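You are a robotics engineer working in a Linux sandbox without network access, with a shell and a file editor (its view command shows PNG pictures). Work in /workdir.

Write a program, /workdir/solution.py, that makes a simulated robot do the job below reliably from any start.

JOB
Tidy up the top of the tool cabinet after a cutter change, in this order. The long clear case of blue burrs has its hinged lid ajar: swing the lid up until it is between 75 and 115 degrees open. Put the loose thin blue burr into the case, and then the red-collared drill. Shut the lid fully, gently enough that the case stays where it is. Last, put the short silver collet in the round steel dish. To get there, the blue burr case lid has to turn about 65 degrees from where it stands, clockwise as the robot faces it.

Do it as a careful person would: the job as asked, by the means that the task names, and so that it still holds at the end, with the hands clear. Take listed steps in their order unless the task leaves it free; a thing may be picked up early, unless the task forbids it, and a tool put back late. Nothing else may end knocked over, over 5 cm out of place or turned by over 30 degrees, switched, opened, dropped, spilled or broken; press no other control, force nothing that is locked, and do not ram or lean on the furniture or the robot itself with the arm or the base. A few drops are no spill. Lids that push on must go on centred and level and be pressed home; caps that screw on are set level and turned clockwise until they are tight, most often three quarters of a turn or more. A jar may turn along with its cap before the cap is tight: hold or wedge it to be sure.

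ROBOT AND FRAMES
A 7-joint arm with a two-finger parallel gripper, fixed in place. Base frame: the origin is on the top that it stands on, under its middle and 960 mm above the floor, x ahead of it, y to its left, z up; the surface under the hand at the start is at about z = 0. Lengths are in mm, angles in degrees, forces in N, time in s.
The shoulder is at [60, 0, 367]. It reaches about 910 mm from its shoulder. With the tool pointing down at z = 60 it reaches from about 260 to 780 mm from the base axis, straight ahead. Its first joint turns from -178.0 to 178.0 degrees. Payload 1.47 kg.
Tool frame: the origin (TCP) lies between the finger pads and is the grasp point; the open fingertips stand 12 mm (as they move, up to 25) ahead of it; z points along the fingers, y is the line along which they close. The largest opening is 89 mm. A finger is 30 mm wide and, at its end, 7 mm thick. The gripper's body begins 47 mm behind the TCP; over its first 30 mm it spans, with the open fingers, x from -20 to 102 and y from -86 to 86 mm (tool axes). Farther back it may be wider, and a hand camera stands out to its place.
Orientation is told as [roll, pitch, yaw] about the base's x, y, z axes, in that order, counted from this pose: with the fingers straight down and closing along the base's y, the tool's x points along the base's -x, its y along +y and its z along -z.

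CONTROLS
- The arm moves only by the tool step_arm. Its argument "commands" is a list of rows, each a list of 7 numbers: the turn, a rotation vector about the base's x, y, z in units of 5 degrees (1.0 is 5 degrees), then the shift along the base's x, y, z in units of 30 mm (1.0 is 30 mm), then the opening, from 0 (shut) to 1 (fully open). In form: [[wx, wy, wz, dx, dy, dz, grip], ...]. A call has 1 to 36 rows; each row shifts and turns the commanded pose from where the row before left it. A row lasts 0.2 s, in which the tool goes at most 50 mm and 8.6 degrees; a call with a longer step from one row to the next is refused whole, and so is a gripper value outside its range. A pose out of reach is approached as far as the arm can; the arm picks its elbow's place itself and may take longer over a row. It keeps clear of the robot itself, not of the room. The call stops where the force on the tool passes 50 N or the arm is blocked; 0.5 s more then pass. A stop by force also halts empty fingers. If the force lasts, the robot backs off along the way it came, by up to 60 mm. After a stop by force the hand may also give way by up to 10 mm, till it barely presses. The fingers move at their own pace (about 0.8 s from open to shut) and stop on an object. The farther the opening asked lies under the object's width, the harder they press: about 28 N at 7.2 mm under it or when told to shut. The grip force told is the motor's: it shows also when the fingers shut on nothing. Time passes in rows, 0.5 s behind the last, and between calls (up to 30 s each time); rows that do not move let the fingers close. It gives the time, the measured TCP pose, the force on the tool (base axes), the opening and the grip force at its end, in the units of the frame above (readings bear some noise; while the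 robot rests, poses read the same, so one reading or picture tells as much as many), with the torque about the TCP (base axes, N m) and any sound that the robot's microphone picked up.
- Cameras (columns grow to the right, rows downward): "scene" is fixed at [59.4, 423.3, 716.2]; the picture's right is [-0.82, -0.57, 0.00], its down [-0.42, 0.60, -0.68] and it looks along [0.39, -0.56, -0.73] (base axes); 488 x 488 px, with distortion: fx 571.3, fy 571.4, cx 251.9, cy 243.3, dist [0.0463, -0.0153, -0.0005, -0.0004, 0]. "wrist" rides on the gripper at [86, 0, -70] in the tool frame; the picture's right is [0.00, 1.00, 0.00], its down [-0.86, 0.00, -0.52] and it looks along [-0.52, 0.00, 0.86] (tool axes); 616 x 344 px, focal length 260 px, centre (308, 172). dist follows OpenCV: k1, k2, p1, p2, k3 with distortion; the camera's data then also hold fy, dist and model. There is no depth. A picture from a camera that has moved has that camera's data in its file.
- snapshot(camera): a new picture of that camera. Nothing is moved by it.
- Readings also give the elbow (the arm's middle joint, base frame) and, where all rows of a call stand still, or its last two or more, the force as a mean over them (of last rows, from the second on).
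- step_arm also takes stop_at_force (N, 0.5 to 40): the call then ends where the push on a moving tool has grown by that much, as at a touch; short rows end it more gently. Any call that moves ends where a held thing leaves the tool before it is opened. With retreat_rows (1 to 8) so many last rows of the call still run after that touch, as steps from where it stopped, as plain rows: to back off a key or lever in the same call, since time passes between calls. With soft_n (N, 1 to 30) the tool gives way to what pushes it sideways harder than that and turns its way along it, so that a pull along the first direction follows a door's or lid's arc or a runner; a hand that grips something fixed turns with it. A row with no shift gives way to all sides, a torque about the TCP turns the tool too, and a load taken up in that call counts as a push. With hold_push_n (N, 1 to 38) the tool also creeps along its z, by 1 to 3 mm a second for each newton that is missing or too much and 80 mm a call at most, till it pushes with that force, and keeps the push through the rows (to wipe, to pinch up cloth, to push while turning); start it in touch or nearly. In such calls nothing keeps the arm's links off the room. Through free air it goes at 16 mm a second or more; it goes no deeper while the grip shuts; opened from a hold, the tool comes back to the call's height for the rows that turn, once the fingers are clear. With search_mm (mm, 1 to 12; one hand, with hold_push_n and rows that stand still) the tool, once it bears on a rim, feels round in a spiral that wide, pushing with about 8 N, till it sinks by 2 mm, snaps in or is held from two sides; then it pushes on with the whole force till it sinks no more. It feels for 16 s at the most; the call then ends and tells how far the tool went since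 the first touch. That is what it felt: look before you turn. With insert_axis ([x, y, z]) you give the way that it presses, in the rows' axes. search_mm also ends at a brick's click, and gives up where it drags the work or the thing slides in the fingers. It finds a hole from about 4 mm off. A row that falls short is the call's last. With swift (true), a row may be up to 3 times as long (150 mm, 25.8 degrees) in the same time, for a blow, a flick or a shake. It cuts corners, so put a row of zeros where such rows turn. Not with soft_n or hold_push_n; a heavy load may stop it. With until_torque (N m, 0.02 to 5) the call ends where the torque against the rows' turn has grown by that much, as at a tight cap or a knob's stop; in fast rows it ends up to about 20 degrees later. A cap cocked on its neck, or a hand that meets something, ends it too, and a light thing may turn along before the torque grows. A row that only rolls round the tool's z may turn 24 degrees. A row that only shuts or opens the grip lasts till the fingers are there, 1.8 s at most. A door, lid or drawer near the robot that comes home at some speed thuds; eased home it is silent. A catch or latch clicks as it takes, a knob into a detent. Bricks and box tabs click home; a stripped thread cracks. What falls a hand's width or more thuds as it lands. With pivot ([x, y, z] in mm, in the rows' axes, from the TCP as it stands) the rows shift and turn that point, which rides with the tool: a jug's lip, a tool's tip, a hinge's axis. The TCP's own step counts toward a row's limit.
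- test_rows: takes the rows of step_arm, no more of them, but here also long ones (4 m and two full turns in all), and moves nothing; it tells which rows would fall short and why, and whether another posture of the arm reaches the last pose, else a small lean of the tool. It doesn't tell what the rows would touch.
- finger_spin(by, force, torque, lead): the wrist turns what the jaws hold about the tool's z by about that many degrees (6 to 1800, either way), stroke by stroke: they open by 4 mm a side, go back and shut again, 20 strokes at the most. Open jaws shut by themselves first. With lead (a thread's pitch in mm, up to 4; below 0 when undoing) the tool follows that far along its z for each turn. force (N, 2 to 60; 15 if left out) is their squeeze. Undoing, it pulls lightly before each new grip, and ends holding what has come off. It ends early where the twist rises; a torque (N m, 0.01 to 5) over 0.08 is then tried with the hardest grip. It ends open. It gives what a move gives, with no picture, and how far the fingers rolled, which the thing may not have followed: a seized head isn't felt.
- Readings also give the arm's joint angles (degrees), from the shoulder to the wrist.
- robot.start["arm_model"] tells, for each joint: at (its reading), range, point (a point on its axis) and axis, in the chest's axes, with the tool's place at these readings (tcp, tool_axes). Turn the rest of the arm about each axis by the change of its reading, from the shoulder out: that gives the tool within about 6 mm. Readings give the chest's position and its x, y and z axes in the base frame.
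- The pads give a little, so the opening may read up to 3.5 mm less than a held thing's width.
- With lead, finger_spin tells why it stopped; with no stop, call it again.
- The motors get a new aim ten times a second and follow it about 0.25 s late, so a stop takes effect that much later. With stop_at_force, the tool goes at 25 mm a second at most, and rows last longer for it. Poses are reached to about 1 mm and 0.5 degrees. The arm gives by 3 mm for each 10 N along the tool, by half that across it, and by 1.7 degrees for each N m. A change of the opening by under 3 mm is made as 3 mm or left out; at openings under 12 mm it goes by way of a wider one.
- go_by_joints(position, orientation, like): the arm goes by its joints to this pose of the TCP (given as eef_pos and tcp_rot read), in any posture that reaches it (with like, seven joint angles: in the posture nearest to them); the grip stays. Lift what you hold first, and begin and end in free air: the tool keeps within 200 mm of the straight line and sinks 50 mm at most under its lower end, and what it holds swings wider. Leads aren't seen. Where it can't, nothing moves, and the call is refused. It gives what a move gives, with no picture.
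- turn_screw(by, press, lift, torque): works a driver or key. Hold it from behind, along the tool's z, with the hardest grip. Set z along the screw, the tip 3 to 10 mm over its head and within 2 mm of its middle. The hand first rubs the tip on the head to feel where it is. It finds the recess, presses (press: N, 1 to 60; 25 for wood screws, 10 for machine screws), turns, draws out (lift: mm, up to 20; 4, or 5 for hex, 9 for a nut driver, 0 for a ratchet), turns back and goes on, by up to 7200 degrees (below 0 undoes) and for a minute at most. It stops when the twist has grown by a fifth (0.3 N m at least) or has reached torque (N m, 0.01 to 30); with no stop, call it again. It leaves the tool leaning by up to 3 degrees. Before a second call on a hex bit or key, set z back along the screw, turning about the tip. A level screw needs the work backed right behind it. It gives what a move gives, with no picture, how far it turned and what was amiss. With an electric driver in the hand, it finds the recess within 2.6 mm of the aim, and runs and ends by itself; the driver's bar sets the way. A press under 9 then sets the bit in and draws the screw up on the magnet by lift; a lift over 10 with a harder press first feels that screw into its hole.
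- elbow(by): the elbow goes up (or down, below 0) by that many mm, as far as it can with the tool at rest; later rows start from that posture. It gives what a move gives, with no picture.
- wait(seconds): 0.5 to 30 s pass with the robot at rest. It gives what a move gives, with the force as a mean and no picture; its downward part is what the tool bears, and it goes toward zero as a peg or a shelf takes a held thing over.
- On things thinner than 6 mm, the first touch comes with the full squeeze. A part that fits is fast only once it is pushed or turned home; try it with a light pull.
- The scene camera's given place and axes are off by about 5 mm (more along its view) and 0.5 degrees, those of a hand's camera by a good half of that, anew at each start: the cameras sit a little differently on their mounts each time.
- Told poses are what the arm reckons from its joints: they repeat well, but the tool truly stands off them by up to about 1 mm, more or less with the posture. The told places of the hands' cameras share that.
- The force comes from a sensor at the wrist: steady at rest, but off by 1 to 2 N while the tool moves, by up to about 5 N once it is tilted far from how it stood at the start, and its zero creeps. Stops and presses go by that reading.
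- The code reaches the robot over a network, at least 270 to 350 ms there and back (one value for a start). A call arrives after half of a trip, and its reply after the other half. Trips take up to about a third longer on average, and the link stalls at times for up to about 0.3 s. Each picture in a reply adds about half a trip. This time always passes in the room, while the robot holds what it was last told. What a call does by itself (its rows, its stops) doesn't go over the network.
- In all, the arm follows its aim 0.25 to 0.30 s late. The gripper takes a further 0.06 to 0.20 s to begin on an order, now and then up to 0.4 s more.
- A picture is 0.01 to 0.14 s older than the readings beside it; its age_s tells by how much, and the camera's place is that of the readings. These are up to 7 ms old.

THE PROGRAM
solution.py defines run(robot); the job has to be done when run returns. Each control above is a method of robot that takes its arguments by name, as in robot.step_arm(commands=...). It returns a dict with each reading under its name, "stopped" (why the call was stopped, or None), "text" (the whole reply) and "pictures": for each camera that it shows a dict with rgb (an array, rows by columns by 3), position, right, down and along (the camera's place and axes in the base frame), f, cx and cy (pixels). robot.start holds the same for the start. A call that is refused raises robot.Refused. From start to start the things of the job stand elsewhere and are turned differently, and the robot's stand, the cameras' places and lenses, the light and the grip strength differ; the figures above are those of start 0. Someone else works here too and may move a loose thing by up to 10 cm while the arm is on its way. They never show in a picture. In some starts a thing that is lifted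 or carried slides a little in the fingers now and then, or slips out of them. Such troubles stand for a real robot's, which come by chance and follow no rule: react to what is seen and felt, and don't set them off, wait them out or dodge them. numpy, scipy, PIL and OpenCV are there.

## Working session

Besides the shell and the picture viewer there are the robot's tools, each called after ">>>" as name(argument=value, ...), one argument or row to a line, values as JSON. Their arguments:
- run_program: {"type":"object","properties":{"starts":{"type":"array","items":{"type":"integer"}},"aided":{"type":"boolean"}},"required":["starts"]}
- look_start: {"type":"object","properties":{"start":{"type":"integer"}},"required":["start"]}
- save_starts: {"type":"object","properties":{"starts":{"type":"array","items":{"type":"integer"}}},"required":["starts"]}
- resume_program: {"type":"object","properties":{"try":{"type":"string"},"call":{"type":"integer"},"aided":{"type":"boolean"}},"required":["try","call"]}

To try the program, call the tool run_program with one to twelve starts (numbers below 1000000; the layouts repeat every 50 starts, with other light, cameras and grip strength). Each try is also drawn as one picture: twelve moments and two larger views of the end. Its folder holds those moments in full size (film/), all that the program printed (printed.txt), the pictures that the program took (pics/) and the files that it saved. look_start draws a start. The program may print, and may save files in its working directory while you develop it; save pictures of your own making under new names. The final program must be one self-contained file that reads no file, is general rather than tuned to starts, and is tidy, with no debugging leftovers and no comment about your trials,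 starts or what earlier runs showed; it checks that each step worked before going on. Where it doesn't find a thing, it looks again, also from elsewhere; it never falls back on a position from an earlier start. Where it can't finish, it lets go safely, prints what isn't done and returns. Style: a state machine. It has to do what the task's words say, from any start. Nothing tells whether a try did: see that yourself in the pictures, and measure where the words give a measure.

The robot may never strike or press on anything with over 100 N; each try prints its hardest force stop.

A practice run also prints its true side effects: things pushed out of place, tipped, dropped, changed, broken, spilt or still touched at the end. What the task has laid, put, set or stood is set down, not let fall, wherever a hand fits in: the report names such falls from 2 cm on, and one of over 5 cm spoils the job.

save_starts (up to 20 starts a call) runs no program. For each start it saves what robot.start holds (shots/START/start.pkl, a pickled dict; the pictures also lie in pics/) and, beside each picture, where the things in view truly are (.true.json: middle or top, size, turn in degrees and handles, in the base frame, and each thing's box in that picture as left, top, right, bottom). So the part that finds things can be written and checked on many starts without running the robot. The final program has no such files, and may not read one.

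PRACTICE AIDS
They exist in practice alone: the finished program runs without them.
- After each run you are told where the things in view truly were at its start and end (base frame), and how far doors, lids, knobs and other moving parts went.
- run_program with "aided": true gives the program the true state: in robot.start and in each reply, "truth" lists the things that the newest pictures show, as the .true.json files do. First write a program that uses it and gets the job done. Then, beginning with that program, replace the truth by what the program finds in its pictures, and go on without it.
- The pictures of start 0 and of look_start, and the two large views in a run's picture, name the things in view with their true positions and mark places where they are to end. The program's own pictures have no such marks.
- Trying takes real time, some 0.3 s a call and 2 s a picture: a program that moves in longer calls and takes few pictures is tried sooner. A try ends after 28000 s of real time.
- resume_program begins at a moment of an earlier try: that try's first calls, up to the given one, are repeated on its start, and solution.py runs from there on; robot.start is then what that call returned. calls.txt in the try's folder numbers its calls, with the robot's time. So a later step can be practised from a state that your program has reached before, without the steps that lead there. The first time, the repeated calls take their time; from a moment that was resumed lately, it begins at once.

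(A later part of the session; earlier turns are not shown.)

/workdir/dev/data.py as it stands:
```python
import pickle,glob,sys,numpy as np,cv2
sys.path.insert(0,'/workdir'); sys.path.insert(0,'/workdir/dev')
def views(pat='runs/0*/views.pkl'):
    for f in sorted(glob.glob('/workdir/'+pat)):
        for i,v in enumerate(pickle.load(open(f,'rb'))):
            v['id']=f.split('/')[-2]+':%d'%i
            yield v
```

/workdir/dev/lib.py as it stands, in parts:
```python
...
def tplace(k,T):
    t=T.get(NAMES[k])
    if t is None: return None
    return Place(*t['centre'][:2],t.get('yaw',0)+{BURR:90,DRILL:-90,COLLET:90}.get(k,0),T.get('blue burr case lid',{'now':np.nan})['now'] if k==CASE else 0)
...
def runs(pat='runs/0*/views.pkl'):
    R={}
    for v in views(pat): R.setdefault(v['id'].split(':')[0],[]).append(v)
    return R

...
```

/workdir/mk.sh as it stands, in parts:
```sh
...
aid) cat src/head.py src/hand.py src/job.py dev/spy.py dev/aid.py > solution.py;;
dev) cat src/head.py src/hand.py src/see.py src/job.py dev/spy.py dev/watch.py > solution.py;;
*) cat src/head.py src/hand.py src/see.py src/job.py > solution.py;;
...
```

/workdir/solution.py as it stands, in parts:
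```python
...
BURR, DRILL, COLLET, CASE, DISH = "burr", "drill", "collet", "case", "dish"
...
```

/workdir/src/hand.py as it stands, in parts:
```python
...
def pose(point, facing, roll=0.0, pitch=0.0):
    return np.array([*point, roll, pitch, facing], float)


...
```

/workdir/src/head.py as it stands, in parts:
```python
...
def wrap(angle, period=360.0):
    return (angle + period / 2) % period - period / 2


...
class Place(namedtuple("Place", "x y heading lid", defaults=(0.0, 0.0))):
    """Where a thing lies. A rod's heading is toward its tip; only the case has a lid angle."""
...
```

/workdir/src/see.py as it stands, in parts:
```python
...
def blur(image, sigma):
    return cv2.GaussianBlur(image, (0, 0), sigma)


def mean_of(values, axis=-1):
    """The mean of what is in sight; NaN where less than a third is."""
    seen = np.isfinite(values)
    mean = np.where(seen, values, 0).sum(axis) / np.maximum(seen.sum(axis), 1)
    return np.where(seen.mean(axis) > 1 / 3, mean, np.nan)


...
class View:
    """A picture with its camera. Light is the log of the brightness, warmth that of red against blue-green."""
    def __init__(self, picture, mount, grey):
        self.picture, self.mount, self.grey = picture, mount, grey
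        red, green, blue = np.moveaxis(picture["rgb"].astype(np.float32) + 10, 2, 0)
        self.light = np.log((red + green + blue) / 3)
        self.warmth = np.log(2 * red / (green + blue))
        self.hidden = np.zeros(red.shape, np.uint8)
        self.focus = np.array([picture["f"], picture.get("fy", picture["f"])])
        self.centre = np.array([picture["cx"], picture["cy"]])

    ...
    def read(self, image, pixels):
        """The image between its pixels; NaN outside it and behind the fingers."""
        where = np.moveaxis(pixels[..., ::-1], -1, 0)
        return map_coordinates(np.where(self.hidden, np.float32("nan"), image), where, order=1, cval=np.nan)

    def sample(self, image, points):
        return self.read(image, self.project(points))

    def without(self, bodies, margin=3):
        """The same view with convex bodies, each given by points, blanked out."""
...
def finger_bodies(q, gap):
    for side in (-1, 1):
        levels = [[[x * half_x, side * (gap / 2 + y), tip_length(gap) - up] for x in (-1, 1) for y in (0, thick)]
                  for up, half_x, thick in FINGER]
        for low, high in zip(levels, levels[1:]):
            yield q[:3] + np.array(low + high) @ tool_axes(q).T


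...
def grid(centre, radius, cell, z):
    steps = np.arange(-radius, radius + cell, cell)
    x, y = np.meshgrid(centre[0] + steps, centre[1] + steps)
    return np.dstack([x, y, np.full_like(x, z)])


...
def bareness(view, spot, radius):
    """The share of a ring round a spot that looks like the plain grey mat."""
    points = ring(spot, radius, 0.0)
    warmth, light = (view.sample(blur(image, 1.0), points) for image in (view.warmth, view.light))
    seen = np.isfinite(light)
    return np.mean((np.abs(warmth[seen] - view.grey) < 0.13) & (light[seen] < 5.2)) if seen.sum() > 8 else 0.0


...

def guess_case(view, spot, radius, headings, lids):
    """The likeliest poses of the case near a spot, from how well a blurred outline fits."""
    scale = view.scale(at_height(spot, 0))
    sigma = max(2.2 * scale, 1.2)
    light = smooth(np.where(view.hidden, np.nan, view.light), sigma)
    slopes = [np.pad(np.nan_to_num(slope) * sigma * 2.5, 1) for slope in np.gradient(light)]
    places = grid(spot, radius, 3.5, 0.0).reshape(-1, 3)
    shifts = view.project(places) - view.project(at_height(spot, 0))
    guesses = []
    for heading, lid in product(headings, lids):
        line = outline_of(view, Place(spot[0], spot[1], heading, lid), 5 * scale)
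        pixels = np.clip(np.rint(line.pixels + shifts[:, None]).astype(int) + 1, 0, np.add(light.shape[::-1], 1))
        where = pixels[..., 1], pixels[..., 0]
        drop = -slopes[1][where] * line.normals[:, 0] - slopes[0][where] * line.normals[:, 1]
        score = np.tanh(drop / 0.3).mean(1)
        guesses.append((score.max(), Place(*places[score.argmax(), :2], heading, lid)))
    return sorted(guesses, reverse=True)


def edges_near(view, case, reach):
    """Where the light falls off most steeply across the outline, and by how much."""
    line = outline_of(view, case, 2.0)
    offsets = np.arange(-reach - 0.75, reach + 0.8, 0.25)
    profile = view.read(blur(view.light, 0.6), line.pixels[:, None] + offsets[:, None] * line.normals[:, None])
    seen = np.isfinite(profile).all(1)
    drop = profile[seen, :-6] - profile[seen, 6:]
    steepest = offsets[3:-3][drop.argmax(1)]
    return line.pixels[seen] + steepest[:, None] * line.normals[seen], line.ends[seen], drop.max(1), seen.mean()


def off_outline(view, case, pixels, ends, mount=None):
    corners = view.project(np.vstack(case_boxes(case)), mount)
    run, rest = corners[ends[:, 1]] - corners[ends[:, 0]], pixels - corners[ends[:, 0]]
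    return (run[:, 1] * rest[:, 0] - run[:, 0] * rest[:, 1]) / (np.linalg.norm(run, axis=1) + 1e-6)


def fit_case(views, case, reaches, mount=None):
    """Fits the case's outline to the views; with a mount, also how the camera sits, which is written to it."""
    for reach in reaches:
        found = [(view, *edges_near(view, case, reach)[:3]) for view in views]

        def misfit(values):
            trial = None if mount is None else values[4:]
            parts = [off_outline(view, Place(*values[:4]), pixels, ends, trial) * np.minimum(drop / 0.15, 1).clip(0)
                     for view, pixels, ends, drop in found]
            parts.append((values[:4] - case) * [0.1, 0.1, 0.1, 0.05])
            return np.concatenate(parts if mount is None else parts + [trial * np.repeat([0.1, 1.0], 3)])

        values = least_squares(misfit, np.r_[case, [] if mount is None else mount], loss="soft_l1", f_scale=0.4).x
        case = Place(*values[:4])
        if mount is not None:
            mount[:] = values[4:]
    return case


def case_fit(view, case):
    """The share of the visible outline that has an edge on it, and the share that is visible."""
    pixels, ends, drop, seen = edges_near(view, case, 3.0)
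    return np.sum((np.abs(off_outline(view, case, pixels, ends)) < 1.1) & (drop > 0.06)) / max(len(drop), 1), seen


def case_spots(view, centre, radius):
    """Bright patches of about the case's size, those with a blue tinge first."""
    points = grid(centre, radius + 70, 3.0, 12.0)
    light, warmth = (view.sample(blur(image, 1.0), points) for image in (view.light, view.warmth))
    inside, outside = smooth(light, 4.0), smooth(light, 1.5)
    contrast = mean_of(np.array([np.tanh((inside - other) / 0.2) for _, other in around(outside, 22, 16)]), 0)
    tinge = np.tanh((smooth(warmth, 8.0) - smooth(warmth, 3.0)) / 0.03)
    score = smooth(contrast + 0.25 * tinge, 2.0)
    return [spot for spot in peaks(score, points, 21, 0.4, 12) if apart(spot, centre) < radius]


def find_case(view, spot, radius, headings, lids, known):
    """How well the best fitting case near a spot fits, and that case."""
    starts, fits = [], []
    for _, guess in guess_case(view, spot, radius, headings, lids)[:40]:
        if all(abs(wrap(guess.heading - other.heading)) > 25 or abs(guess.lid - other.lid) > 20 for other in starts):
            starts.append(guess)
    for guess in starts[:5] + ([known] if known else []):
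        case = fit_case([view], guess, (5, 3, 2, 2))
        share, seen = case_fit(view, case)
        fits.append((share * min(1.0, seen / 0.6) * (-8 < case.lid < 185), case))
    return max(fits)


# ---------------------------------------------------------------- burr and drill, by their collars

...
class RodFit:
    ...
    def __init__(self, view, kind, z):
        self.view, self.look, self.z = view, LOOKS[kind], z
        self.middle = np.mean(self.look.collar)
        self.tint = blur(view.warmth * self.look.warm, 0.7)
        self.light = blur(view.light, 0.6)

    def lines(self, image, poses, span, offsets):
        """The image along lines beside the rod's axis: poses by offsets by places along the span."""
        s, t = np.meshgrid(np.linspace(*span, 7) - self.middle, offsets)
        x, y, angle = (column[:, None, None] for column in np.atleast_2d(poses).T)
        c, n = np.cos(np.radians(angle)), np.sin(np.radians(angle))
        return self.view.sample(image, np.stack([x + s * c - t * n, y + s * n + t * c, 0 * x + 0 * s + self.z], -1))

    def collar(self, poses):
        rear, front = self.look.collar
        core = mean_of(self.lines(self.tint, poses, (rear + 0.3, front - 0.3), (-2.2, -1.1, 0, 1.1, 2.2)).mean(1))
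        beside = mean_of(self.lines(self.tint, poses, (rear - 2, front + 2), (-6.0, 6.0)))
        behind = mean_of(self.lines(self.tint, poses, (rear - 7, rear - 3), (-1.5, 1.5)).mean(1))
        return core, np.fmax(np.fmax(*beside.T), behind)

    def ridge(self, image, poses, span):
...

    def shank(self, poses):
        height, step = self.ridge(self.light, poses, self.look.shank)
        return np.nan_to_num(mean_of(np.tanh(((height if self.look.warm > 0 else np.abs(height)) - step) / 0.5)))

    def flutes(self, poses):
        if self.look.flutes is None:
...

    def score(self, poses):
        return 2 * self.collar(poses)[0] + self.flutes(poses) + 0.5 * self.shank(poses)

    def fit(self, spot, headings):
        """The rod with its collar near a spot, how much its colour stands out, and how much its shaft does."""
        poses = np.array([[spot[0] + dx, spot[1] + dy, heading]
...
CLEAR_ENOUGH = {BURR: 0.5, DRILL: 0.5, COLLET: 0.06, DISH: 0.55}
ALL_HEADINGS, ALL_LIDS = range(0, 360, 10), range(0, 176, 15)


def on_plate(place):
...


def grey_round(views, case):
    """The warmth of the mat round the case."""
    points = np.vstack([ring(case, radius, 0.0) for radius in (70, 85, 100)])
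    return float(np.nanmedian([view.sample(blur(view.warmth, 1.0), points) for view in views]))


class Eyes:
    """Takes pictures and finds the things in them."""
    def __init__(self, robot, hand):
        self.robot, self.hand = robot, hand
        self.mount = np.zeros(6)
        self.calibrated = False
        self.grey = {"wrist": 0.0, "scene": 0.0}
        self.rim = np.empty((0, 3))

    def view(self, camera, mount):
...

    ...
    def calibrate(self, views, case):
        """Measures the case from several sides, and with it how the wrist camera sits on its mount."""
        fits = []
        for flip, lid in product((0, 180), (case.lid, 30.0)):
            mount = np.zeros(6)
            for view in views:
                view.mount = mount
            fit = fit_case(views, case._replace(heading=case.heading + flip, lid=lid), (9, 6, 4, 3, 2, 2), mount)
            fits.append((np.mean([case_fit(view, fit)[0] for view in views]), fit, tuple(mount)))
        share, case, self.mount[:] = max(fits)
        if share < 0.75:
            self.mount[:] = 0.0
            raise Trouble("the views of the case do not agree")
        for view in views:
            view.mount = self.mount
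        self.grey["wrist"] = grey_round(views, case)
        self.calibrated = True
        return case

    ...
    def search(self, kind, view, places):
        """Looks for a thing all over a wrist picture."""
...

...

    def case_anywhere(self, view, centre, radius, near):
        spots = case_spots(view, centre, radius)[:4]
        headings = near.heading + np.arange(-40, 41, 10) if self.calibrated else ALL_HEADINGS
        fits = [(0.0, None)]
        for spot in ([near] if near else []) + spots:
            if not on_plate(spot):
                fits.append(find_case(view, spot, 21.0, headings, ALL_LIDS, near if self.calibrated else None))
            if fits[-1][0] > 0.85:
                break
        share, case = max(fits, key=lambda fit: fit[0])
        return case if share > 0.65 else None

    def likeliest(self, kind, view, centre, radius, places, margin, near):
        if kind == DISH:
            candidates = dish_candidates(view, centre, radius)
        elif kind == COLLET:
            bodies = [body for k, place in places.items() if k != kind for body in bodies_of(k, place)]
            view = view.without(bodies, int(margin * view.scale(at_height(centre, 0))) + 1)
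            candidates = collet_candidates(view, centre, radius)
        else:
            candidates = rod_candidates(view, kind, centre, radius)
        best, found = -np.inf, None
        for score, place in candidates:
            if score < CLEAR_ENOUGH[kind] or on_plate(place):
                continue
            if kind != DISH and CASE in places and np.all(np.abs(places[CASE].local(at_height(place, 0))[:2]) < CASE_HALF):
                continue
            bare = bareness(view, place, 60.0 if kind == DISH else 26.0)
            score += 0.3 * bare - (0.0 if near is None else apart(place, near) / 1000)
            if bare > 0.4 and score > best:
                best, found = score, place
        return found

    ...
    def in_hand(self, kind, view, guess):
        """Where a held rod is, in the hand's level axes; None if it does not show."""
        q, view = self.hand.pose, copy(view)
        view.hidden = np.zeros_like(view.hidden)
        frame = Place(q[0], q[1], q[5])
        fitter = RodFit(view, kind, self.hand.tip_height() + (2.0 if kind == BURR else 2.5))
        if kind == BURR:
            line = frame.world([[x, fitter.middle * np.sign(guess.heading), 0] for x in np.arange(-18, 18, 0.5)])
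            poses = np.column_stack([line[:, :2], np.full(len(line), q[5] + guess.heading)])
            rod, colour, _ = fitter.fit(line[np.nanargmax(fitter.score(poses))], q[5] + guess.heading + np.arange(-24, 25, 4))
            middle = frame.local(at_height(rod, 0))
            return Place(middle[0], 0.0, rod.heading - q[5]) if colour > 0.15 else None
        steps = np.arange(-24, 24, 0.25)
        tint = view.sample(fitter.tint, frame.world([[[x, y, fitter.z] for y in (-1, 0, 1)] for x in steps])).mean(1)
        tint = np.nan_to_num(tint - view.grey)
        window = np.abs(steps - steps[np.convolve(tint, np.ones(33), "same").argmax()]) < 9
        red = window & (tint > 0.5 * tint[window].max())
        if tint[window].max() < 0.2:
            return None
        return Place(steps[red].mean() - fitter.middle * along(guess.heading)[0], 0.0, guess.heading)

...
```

View /tmp/a.png

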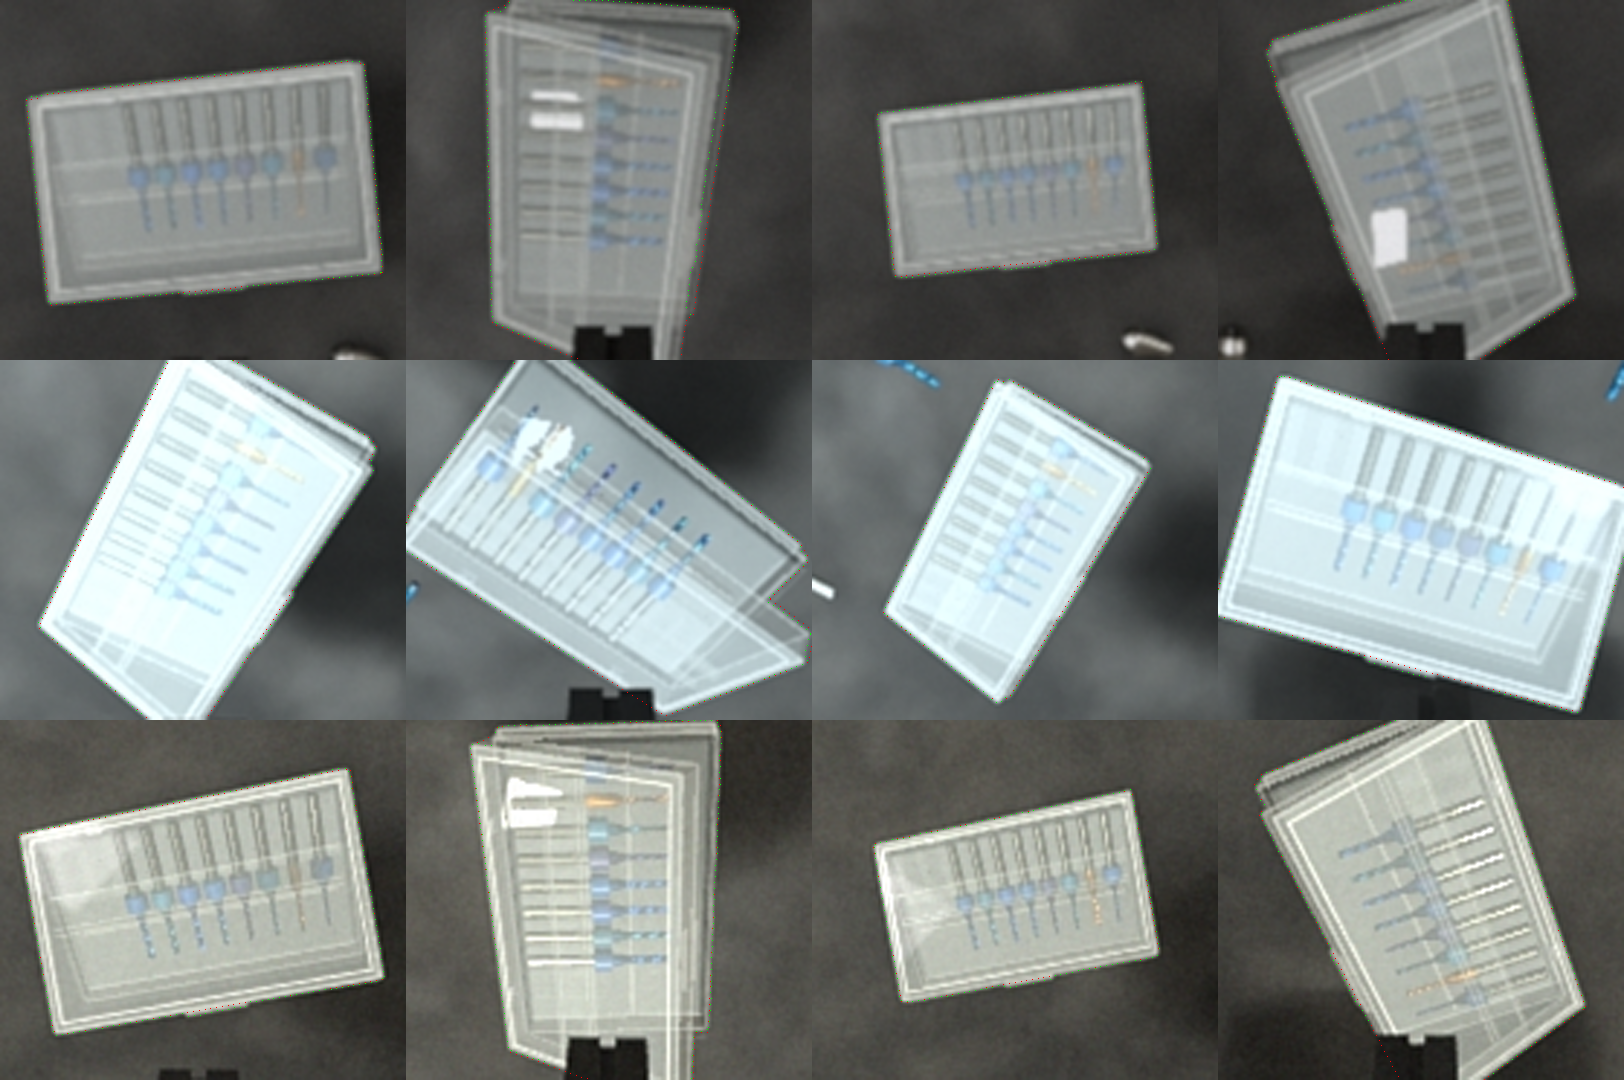

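```bash
cd /workdir; python3 - <<'E'
s=open('src/see.py').read()
s=s.replace('''            return np.concatenate(parts if mount is None else parts + [trial * np.repeat([0.1, 1.0], 3)])
''','''            if mount is not None:
                parts += [trial * np.repeat([0.03, 0.8], 3)] * 40
            return np.concatenate(parts)
''')
s=s.replace('''def case_fit(view, case):
    """The share of the visible outline that has an edge on it, and the share that is visible."""
    pixels, ends, drop, seen = edges_near(view, case, 3.0)
    return np.sum((np.abs(off_outline(view, case, pixels, ends)) < 1.1) & (drop > 0.06)) / max(len(drop), 1), seen
''','''def case_fit(view, case):
    """The share of the visible outline that has an edge on it, and the share that is visible."""
    pixels, ends, drop, seen = edges_near(view, case, 2.0)
    return np.sum((np.abs(off_outline(view, case, pixels, ends)) < 1.1) & (drop > 0.05)) / max(len(drop), 1), seen


def evidence(view, case):
    """The length of outline, in pixels, that lies on edges, less a toll for the rest."""
    return 2 * np.sum(np.tanh(edges_near(view, case, 1.0)[2].clip(0) / 0.15) - 0.4)


def swing_lid(view, case):
    """The case with the lid angle that the picture speaks for most."""
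    best = max((case._replace(lid=lid) for lid in np.arange(0, 176, 2.0)), key=lambda trial: evidence(view, trial))
    return fit_case([view], best, (2, 2))
''')
a=s.index('def find_case'); b=s.index('# ---------------------------------------------------------------- burr and drill')
s=s[:a]+'''def find_case(view, spot, radius, headings, known):
    """The share of its outline that fits, and the best fitting case near a spot."""
    starts = []
    for _, guess in guess_case(view, spot, radius, headings, range(0, 176, 15))[:60]:
        if all(abs(wrap(guess.heading - other.heading)) > 25 or abs(guess.lid - other.lid) > 20 for other in starts):
            starts.append(guess)
    fits = [fit_case([view], guess, (5, 3, 2, 2)) for guess in starts[:5] + ([known] if known else [])]
    fits.sort(key=lambda case: -evidence(view, case))
    fits = [case for case in fits + [swing_lid(view, case) for case in fits[:2]] if -8 < case.lid < 185]
    case = max(fits, key=lambda case: evidence(view, case), default=starts[0])
    share, seen = case_fit(view, case)
    return share * min(1.0, seen / 0.6), case


'''+s[b:]
s=s.replace("find_case(view, spot, 21.0, headings, ALL_LIDS, near if self.calibrated else None)","find_case(view, spot, 21.0, headings, near if self.calibrated else None)")
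s=s.replace("ALL_HEADINGS, ALL_LIDS = range(0, 360, 10), range(0, 176, 15)\n","").replace("else ALL_HEADINGS","else range(0, 360, 10)")
s=s.replace("view.read(blur(view.light, 0.6), line.pixels","view.read(view.light, line.pixels")
s=s.replace("self.light = np.log((red + green + blue) / 3)\n        self.warmth = np.log(2 * red / (green + blue))","self.light = blur(np.log((red + green + blue) / 3), 0.6)\n        self.warmth = blur(np.log(2 * red / (green + blue)), 0.7)")
s=s.replace("blur(view.light, 0.6)","view.light").replace("blur(view.warmth * self.look.warm, 0.7)","view.warmth * self.look.warm")
s=s.replace("view.sample(blur(image, 1.0), points)","view.sample(image, points)").replace("view.sample(blur(view.warmth, 1.0), points)","view.sample(view.warmth, points)")
s=s.replace('''        return map_coordinates(np.where(self.hidden, np.float32("nan"), image), where, order=1, cval=np.nan)
''','''        hidden = map_coordinates(self.hidden, where, order=0)
        return np.where(hidden, np.nan, map_coordinates(image, where, order=1, cval=np.nan))
''')
s=s.replace('''        self.light = view.light
''','').replace("self.ridge(self.light,","self.ridge(self.view.light,")
s=s.replace('''    def score(self, poses):
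        return 2 * self.collar(poses)[0] + self.flutes(poses) + 0.5 * self.shank(poses)
''','''    def score(self, poses):
        rear = self.look.collar[0]
        shoulder = np.nan_to_num(mean_of(self.lines(self.tint, poses, (rear - 2.5, rear - 0.5), (-2, 0, 2)).mean(1)))
        return 2 * self.collar(poses)[0] - shoulder * (self.look.warm < 0) + self.flutes(poses) + 0.5 * self.shank(poses)
''')
s=s.replace("red = window & (tint > 0.5 * tint[window].max())","red = window & (tint > min(0.25 * tint[window].max(), 0.2))").replace("""same").argmax()]) < 9""","""same").argmax()]) < 11""").replace("np.ones(33)","np.ones(55)")
open('src/see.py','w').write(s)
E
cd dev; sed -i 's/if v\[.state.\]\[0\].startswith(.shut.) and.*: continue/if name in("014_start0","019_start17") and int(v["id"].split(":")[1])>11 or name in("019_start2","019_start20") and int(v["id"].split(":")[1])>24: continue/' replay.py; python3 replay.py 'runs/0*/views.pkl' case,burr,drill
```

```text
013_start0 5s
   case 2s(-2.6 1.5 -0.4 -0.6) 6f(-0.9 -0.8 -0.2 0.4) 7s(-0.8 -0.5 -0.3 0.1) 11f(-1.0 -0.5 -0.1 -0.0) 12s(-0.9 -0.4 -0.3 0.2) 16f(-0.2 -0.2 0.0 14.7) 17s(-0.8 -0.5 -0.2 0.3) 18s(-0.9 -0.5 -0.1 0.2) 19f(-0.9 -0.0 -0.6 0.8) 20s(-1.4 -0.9 -0.4 0.5)
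   cal (-0.9 -1.0 -0.2 -0.2)[ 1.8 -0.8 -3.6  0.1  0.  -0. ] g-0.02
   burr 8s(1.4 -0.1 -0.2) 9f(1.6 0.4 -1.0) 10f(1.4 0.0 -1.8) 11h(0.4 0) 12c(-0.5 0.9)
   drill 13s(-1.5 -0.1 -0.5) 14f(-1.4 0.2 1.0) 15f(-1.5 -0.1 1.8) 16h(-1.9 0) 17c(-0.1 8.4)
014_start0 3s
   case 2s(-2.6 1.5 -0.3 -0.7) 6f(-0.9 -0.8 -0.2 0.2) 7s(-0.7 -0.6 0.1 0.1)
   cal (-0.9 -1.0 -0.2 -0.2)[ 1.7 -0.9 -3.6  0.1  0.   0. ] g-0.02
   burr 8s(1.6 0.0 -1.0) 9f(1.7 0.2 -0.2) 10f(1.9 0.2 -1.5)
019_start1 7s
   case 2s(1.9 0.8 -0.1 3.4) 6f(-0.2 -0.2 0.5 -0.2) 7s(0.3 0.8 0.0 0.2) 11f(0.3 1.4 0.1 -0.9) 12s(0.2 0.5 -0.0 0.2) 16f(1.5 1.4 0.3 -3.4) 17s(0.7 0.5 -0.0 0.6) 18s(0.6 0.5 0.1 0.5) 19f(0.1 0.2 0.0 0.3) 20s(-0.3 1.0 -0.0 0.1)
   cal (0.2 0.3 0.2 -0.0)[ 0.   0.9  3.9  0.1 -0.  -0. ] g0.01
   burr 8s(-0.0 0.6 0.5) 9f(0.6 0.5 -0.2) 10f(0.4 1.0 -0.2) 11h(0.4 0) 12c(-0.8 1.3)
   drill 13s(0.5 -0.2 -0.5) 14f(-0.0 -0.1 1.8) 15f(-0.9 0.1 1.8) 16h(0.2 0) 17c(-0.0 8.8)
019_start13 10s
   case 2s(2.3 -0.0 0.3 -1.0) 6f(-0.7 0.5 0.5 -0.2) 7s(-0.9 -0.5 0.4 -0.1) 15f(-0.6 -0.5 0.4 0.6) 16s(-0.8 -0.4 0.3 -0.2) 20f(-0.8 -1.6 0.4 23.6) 21s(-1.4 -0.9 0.6 -0.3) 22s(-1.4 -0.8 0.5 -0.2) 23f(-1.6 1.4 0.3 2.5) 24s(-1.2 0.3 0.5 0.3)
   cal (-1.0 0.3 0.4 -0.0)[-0.8 -2.7 -3.3 -0.1 -0.1 -0.1] g0.04
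   burr 8s(-0.7 0.0 2.0) 9f(-0.7 -0.5 2.0) 10fnone-ok 11s(-0.0 1.0 1.0) 12s(-0.6 0.3 1.8) 13f(0.3 0.3 1.0) 14f(-0.3 0.7 0.2) 15h(1.8 2) 16c(-0.6 2.3)
   drill 17s(1.1 -1.5 -3.5) 18f(0.8 -0.9 -0.5) 19f(1.6 -0.4 0.8) 20h(-0.2 0) 21c(-1.4 9.8)Traceback (most recent call last):
  File "/workdir/dev/replay.py", line 26, in <module>
    if len(cal)==4: L.setdefault('cal',[]).append(err(k,E.calibrate(cal,first),P[k])+str(E.mount.round(1))+' g%.2f'%E.grey['wrist'])
                                                        ~~~~~~~~~~~^^^^^^^^^^^
  File "<string>", line 683, in calibrate
AttributeError: 'NoneType' object has no attribute 'lid'
```

```bash
cd /workdir; sed -i 's/return case if share > 0.65 else None/return case if share > (0.6 if self.calibrated else 0.35) else None/' src/see.py; cd dev;  python3 replay.py 'runs/019*/views.pkl' case,burr,drill | tail -n +11
```

```text
Traceback (most recent call last):
  File "/workdir/dev/replay.py", line 26, in <module>
    if len(cal)==4: L.setdefault('cal',[]).append(err(k,E.calibrate(cal,first),P[k])+str(E.mount.round(1))+' g%.2f'%E.grey['wrist'])
                                                        ~~~~~~~~~~~^^^^^^^^^^^
  File "<string>", line 692, in calibrate
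lib.Trouble: the views of the case do not agree
```

```bash
cd /workdir/dev; cat > u.py <<'E'
from lib import *
R=runs()
for name in('019_start15',):
    cal=[v for v in R[name] if any(u[0]=='cal' for u in v['uses'])]
    T=tplace(CASE,cal[0]['truth']); m=np.zeros(6); V=[View(v['pic'],m,0).without(finger_bodies(v['pose'],v['gap']),8) for v in cal]
    print(T,find_case(V[0],T,21,range(0,360,10),None))
    for r in((9,6,4,3,2,2),(12,9,6,6,4,3,2,2)):
        m[:]=0;c=fit_case(V,T,r,m); print(np.round(c,1),m.round(2),[round(case_fit(x,c)[0],2) for x in V])
E
python3 u.py
```

```text
Place(x=402.0, y=205.0, heading=-177.0, lid=29.9) (np.float64(0.5670731707317073), Place(x=np.float64(405.2687174040171), y=np.float64(207.40545189308838), heading=np.float64(182.37989926243597), lid=np.float64(31.1653460557019)))
[ 400.9  205.3 -177.4   29.7] [-1.24  2.74  7.75  0.07  0.18  0.12] [np.float64(0.99), np.float64(0.97), np.float64(1.0), np.float64(0.97)]
[ 400.9  205.3 -177.4   29.7] [-1.24  2.73  7.75  0.07  0.18  0.12] [np.float64(0.99), np.float64(0.97), np.float64(1.0), np.float64(0.97)]
```

```bash
cd /workdir; python3 - <<'E'
s=open('src/see.py').read()
s=s.replace('''        guesses.append((score.max(), Place(*places[score.argmax(), :2], heading, lid)))
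    return sorted(guesses, reverse=True)
''','''        guesses.append([score.max(), *places[score.argmax(), :2], heading, lid])
    return np.array(guesses)


def distinct(guesses, most):
    """The best guesses that differ clearly in heading or lid angle."""
    chosen = []
    for guess in (Place(*row[1:]) for row in guesses[np.argsort(-guesses[:, 0])]):
        if all(abs(wrap(guess.heading - other.heading)) > 25 or abs(guess.lid - other.lid) > 20 for other in chosen):
            chosen.append(guess)
        if len(chosen) == most:
            break
    return chosen
''')
s=s.replace('''def guess_case(view, spot, radius, headings, lids):
    """The likeliest poses of the case near a spot, from how well a blurred outline fits."""
''','''def guess_case(view, spot, headings):
    """For each heading and lid angle, where near a spot a blurred outline fits best: rows of score and pose."""
''').replace("places = grid(spot, radius, 3.5, 0.0)","places = grid(spot, 21.0, 3.5, 0.0)").replace("in product(headings, lids):","in product(headings, range(0, 176, 15)):")
s=s.replace('''def find_case(view, spot, radius, headings, known):''','''def find_case(view, spot, headings, known):''')
s=s.replace('''    starts = []
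    for _, guess in guess_case(view, spot, radius, headings, range(0, 176, 15))[:60]:
        if all(abs(wrap(guess.heading - other.heading)) > 25 or abs(guess.lid - other.lid) > 20 for other in starts):
            starts.append(guess)
''','''    starts = distinct(guess_case(view, spot, headings), 5)
''').replace("starts[:5] + ([known]","starts + ([known]").replace("find_case(view, spot, 21.0, headings","find_case(view, spot, headings")
s=s.replace('''        fits = []
        for flip, lid in product((0, 180), (case.lid, 30.0)):
''','''        headings = [case.heading + flip + turn for flip in (0, 180) for turn in (-6, 0, 6)]
        fits = []
        for guess in distinct(np.mean([guess_case(view, case, headings) for view in views], axis=0), 4):
''').replace("fit_case(views, case._replace(heading=case.heading + flip, lid=lid), (9, 6, 4, 3, 2, 2), mount)","fit_case(views, guess, (12, 9, 6, 4, 3, 2, 2), mount)")
open('src/see.py','w').write(s)
E
cd dev;  python3 replay.py 'runs/019*/views.pkl' case,burr,drill | tail -n +11
```

```text
Traceback (most recent call last):
  File "/workdir/dev/replay.py", line 26, in <module>
    if len(cal)==4: L.setdefault('cal',[]).append(err(k,E.calibrate(cal,first),P[k])+str(E.mount.round(1))+' g%.2f'%E.grey['wrist'])
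                                                        ~~~~~~~~~~~^^^^^^^^^^^
  File "<string>", line 701, in calibrate
lib.Trouble: the views of the case do not agree
```

```bash
cd /workdir/dev; cat > u.py <<'E'
from lib import *
R=runs()
for name in('019_start15',):
    cal=[v for v in R[name] if any(u[0]=='cal' for u in v['uses'])]
    T=tplace(CASE,cal[0]['truth']); m=np.zeros(6); V=[View(v['pic'],m,0).without(finger_bodies(v['pose'],v['gap']),8) for v in cal]
    E=Eyes(None,None); first=E.search(CASE,V[0],{CASE:T}); print(T,first)
    print(case_spots(V[0],T,200))
    for s in case_spots(V[0],T,200)[:4]: print(find_case(V[0],s,range(0,360,10),None))
E
python3 u.py | sed 's/np.float64//g'
```

```text
Place(x=402.0, y=205.0, heading=-177.0, lid=29.9) Place(x=(388.9310718590131), y=(377.59161861356796), heading=(179.9853672396708), lid=(0.5133135323356094))
[array([402., 202.,  12.]), array([447.,  37.,  12.]), array([405., 349.,  12.]), array([561., 112.,  12.]), array([351., 115.,  12.])]
((0.5609756097560976), Place(x=(405.27041320320916), y=(207.39000097572819), heading=(182.36013111373876), lid=(31.170223182247852)))
((0.2777777777777778), Place(x=(453.5097518347511), y=(49.83461780155998), heading=(106.46096636170651), lid=(-2.126662430327927)))
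((0.3723404255319149), Place(x=(391.6761038452293), y=(339.26178929125876), heading=(-0.049019511990643236), lid=(62.42141425809067)))
((0.09837962962962964), Place(x=(536.4568659246701), y=(128.71802172163336), heading=(220.8931149242421), lid=(66.73354075041601)))
```

```bash
cd /workdir; python3 - <<'E'
s=open('src/see.py').read()
s=s.replace('''def case_fit(view, case):
    """The share of the visible outline that has an edge on it, and the share that is visible."""
    pixels, ends, drop, seen = edges_near(view, case, 2.0)
    return np.sum((np.abs(off_outline(view, case, pixels, ends)) < 1.1) & (drop > 0.05)) / max(len(drop), 1), seen
''','''def case_fit(view, case, slack=1.1):
    """The share of the visible outline that has an edge on it, and the share that is visible."""
    pixels, ends, drop, seen = edges_near(view, case, np.ceil(slack + 0.5))
    return np.sum((np.abs(off_outline(view, case, pixels, ends)) < slack) & (drop > 0.05)) / max(len(drop), 1), seen
''')
s=s.replace('''    """The share of its outline that fits, and the best fitting case near a spot."""''','''    """The best fitting case near a spot."""''')
s=s.replace('''    case = max(fits, key=lambda case: evidence(view, case), default=starts[0])
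    share, seen = case_fit(view, case)
    return share * min(1.0, seen / 0.6), case
''','''    return max(fits, key=lambda case: evidence(view, case), default=starts[0])
''')
a=s.index('    def case_anywhere'); b=s.index('    def likeliest')
s=s[:a]+'''    def case_anywhere(self, view, centre, radius, near):
        headings = near.heading + np.arange(-40, 41, 10) if self.calibrated else range(0, 360, 10)
        best, found = 0.5, None
        for spot in ([near] if near else []) + case_spots(view, centre, radius)[:4]:
            if best > 0.75 or on_plate(spot):
                continue
            case = find_case(view, spot, headings, near if self.calibrated else None)
            share, seen = case_fit(view, case, 1.1 if self.calibrated else 2.0)
            quality = share * min(1.0, seen / 0.6) * min(1.0, bareness(view, case, 68.0) / 0.7)
            if quality > best:
                best, found = quality, case
        return found

'''+s[b:]
s=s.replace("< 0.13) & (light[seen] < 5.2))","< 0.14) & (light[seen] < 5.2))").replace('''{"wrist": 0.0, "scene": 0.0}''','''{"wrist": 0.03, "scene": 0.03}''')
open('src/see.py','w').write(s)
E
cd dev;  python3 replay.py 'runs/019*/views.pkl' case,burr,drill | tail -n +11
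```

```text
019_start15 14s
   case 2s(-3.4 -2.2 -0.6 1.3) 6f(1.8 -1.0 -0.5 0.0) 7s(0.5 -0.8 -0.1 0.2) 14f(1.2 -0.8 -0.0 2.5) 15s(0.7 -0.7 -0.1 0.2) 19f(1.4 -0.8 -0.1 -23.2) 20s(0.8 -0.9 -0.1 -0.6) 21s(0.7 -0.9 -0.1 -0.6) 22f(0.7 -0.7 -0.1 1.3) 23s(1.2 -0.1 -0.3 3.1)
   cal (1.1 -0.3 -0.4 -0.2)[-1.2  2.7  7.7  0.1  0.2  0.1] g-0.05
   burr 8s(-0.8 -0.8 0.5) 9f(-0.5 -0.9 -1.0) 10f(-0.0 -1.0 -1.0) 11s(-0.8 -1.6 -0.5) 12f(-1.1 -1.4 0.2) 13f(-0.9 -1.4 1.0) 14h(-0.9 2) 15c(1.4 1.3)
   drill 16s(0.5 -0.0 -5.8) 17f(0.5 2.0 3.0) 18f(0.4 0.9 1.8) 19h(-0.4 0) 20c(-1.1 9.7)
019_start17 4s
   case 2s(-0.9 1.8 0.5 1.4) 6f(-0.9 1.1 0.3 0.0) 7s(-0.7 1.2 -0.3 0.0)
   cal (-0.6 1.3 0.3 -0.0)[-0.5 -0.2  2.2 -0.1  0.1  0.1] g0.11
   burr 8s(-0.7 1.5 -1.0) 9f(-0.6 1.0 0.5) 10f(0.0 1.4 1.2)
019_start2 7s
   case 2s(-1.2 -2.3 -0.6 -1.4) 6f(-0.6 -0.6 -0.3 0.0) 7s(-0.9 0.0 -0.4 -0.6) 11f(-0.8 0.6 -0.4 2.4) 12s(-1.2 0.1 -0.4 -0.4) 20f(-0.2 0.1 -0.2 0.0) 21s(-0.6 -0.6 -0.2 0.2) 22s(-0.7 -0.5 -0.2 0.2) 23f(-1.0 -0.3 -0.4 0.6)
   cal (-1.3 -0.1 -0.5 -1.3)[ 0.9  1.8  1.1 -0.  -0.1 -0.1] g0.05
   burr 8s(1.6 1.4 -0.2) 9f(1.0 1.7 -0.2) 10f(1.6 2.0 -1.0) 11h(2.6 -2) 12c(-1.5 1.6)
   drill 13s(-0.5 -2.0 -2.8) 14f(-0.5 -1.7 -0.5) 15fnone-ok 16s(0.5 -2.0 -6.5) 17s(0.8 -1.2 -1.2) 18f(0.4 -0.2 1.0) 19f(0.5 0.4 -0.5) 20h(-0.1 0) 21c(-0.2 -7.9)
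019_start20 7s
   case 2s(-1.1 -1.1 -0.1 1.1) 6f(0.9 -0.1 -0.1 0.1) 7s(1.3 -0.9 -0.6 -0.2) 11f(0.6 -1.1 -0.6 0.8) 12s(1.1 -0.9 -0.7 -0.3) 16f(0.4 -1.5 -0.6 -5.0) 17s(1.2 -0.8 -0.5 -0.1) 18s(1.2 -0.8 -0.5 0.0) 19f(1.9 0.9 -0.5 2.3) 20s(1.3 -0.6 -0.8 -0.0) 22s(1.2 -0.1 -0.8 0.2) 23f(1.7 0.4 -0.8 0.6) 24s(1.3 -1.0 -0.8 0.4)
   cal (0.6 0.0 -0.1 0.1)[ 1.4  1.4  0.7 -0.1 -0.1 -0. ] g0.02
   burr 8s(-0.1 -1.0 0.0) 9f(-0.2 -1.5 0.8) 10f(-0.1 -1.0 1.2) 11h(0.4 -2) 12c(0.9 2.0)
   drill 13s(0.1 -0.2 -4.8) 14f(-0.1 1.1 -0.5) 15f(0.4 0.4 1.8) 16h(-0.2 0) 17c(1.5 9.8)
019_start34 7s
   case 2s(-0.5 1.7 0.3 -2.0) 6f(0.9 -0.5 0.2 -0.6) 7s(0.8 -0.1 -0.3 -0.1) 14f(1.0 0.8 -0.1 1.9) 15s(0.7 -0.3 -0.2 -0.2) 19f(2.1 0.6 0.1 -16.0) 20s(1.1 -0.4 -0.2 0.1) 21s(1.1 -0.4 -0.2 0.3) 22f(0.8 -0.6 -0.2 0.3) 23s(0.6 0.0 -0.1 1.9)
   cal (1.0 -0.3 0.4 0.6)[ 1.3  1.9 -1.6 -0.2 -0.  -0. ] g-0.04
   burr 8s(0.9 0.2 -0.2) 9f(0.4 -0.4 0.5) 10f(1.6 -0.5 -0.2) 11s(1.2 -0.2 -0.2) 12f(1.1 -0.2 1.2) 13f(1.4 0.3 1.2) 14h(1.2 -1) 15c(0.1 1.3)
   drill 16s(-0.9 0.7 2.2) 17f(-0.4 -0.2 0.2) 18f(-0.7 -0.0 0.2) 19h(0.1 0) 20c(-0.5 10.9)
019_start37 6s
   case 2s(0.8 -0.8 0.7 5.6) 6f(0.2 -2.0 0.5 -0.3) 7s(-0.0 -1.0 -0.6 -0.5) 11f(-0.1 0.2 -0.7 3.3) 12s(-0.2 -1.1 -0.5 -0.5) 16fNONE 17s(-0.3 -1.6 -0.4 0.1) 18s(-0.3 -1.7 -0.5 0.1) 19f(-0.5 -2.0 -0.6 0.3) 20s(-0.2 -1.2 -0.4 -0.5)
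   cal (-0.3 -1.1 0.3 -1.0)[-0.5 -2.1  1.7 -0.5  0.5  0.2] g0.03
   burr 8s(-0.3 1.6 -0.2) 9f(0.3 1.6 0.5) 10f(0.6 2.0 -0.2) 11h(2.6 1) 12c(-0.1 0.7)
   drill 13s(0.3 -2.0 -3.5) 14f(0.7 -1.2 0.2) 15f(0.0 -1.4 -0.5) 16h(7.3 0) 17c(-0.0 8.8)
019_start4 6s
   case 2s(-1.2 -3.6 0.2 -3.0) 6f(0.8 -0.2 -0.2 -0.1) 7s(0.6 0.9 -0.1 0.5) 11f(1.0 1.6 -0.4 0.5) 12s(1.2 -0.2 -0.5 -0.4) 16f(1.0 0.8 -0.4 3.4) 17s(1.0 0.0 -0.4 -0.1) 18s(1.1 0.0 -0.4 -0.2) 19f(1.0 -0.3 -0.3 0.5) 20s(1.1 0.8 -0.3 1.6)
   cal (1.1 0.2 0.2 -0.7)[-3.8 -1.2 -1.  -0.4 -0.1 -0. ] g-0.00
   burr 8s(-0.9 0.6 1.0) 9f(-1.1 0.6 1.8) 10f(-1.0 1.0 1.0) 11h(0.1 -3) 12c(1.4 2.4)
   drill 13s(1.2 -1.4 -5.2) 14f(1.0 -0.8 -2.2) 15f(1.5 -0.6 -0.8) 16h(-0.0 0) 17c(0.8 10.2)
019_start9 6s
   case 2s(-0.0 1.5 -0.6 0.2) 6f(-0.3 -1.8 -0.0 -0.5) 7s(0.0 -0.8 -0.0 -0.0) 11f(0.4 -0.1 0.2 -0.8) 12s(0.1 -0.9 -0.0 -0.1) 16f(1.5 0.4 0.0 12.4) 17s(0.4 -0.8 -0.1 0.5) 18s(0.4 -0.9 -0.1 0.4) 19f(-0.2 -1.5 -0.2 0.2) 20s(0.3 -0.8 -0.1 0.4)
   cal (0.0 -1.3 -0.5 -0.1)[2.2 1.2 1.1 0.  0.1 0.1] g0.07
   burr 8s(1.5 0.4 1.2) 9f(2.3 0.8 0.5) 10f(2.0 0.4 -0.2) 11h(0.7 1) 12c(-0.5 0.0)
   drill 13s(-1.6 -0.7 -3.5) 14f(-1.4 0.0 1.0) 15f(-1.0 -0.3 1.0) 16h(-2.1 0) 17c(-1.5 9.0)
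```

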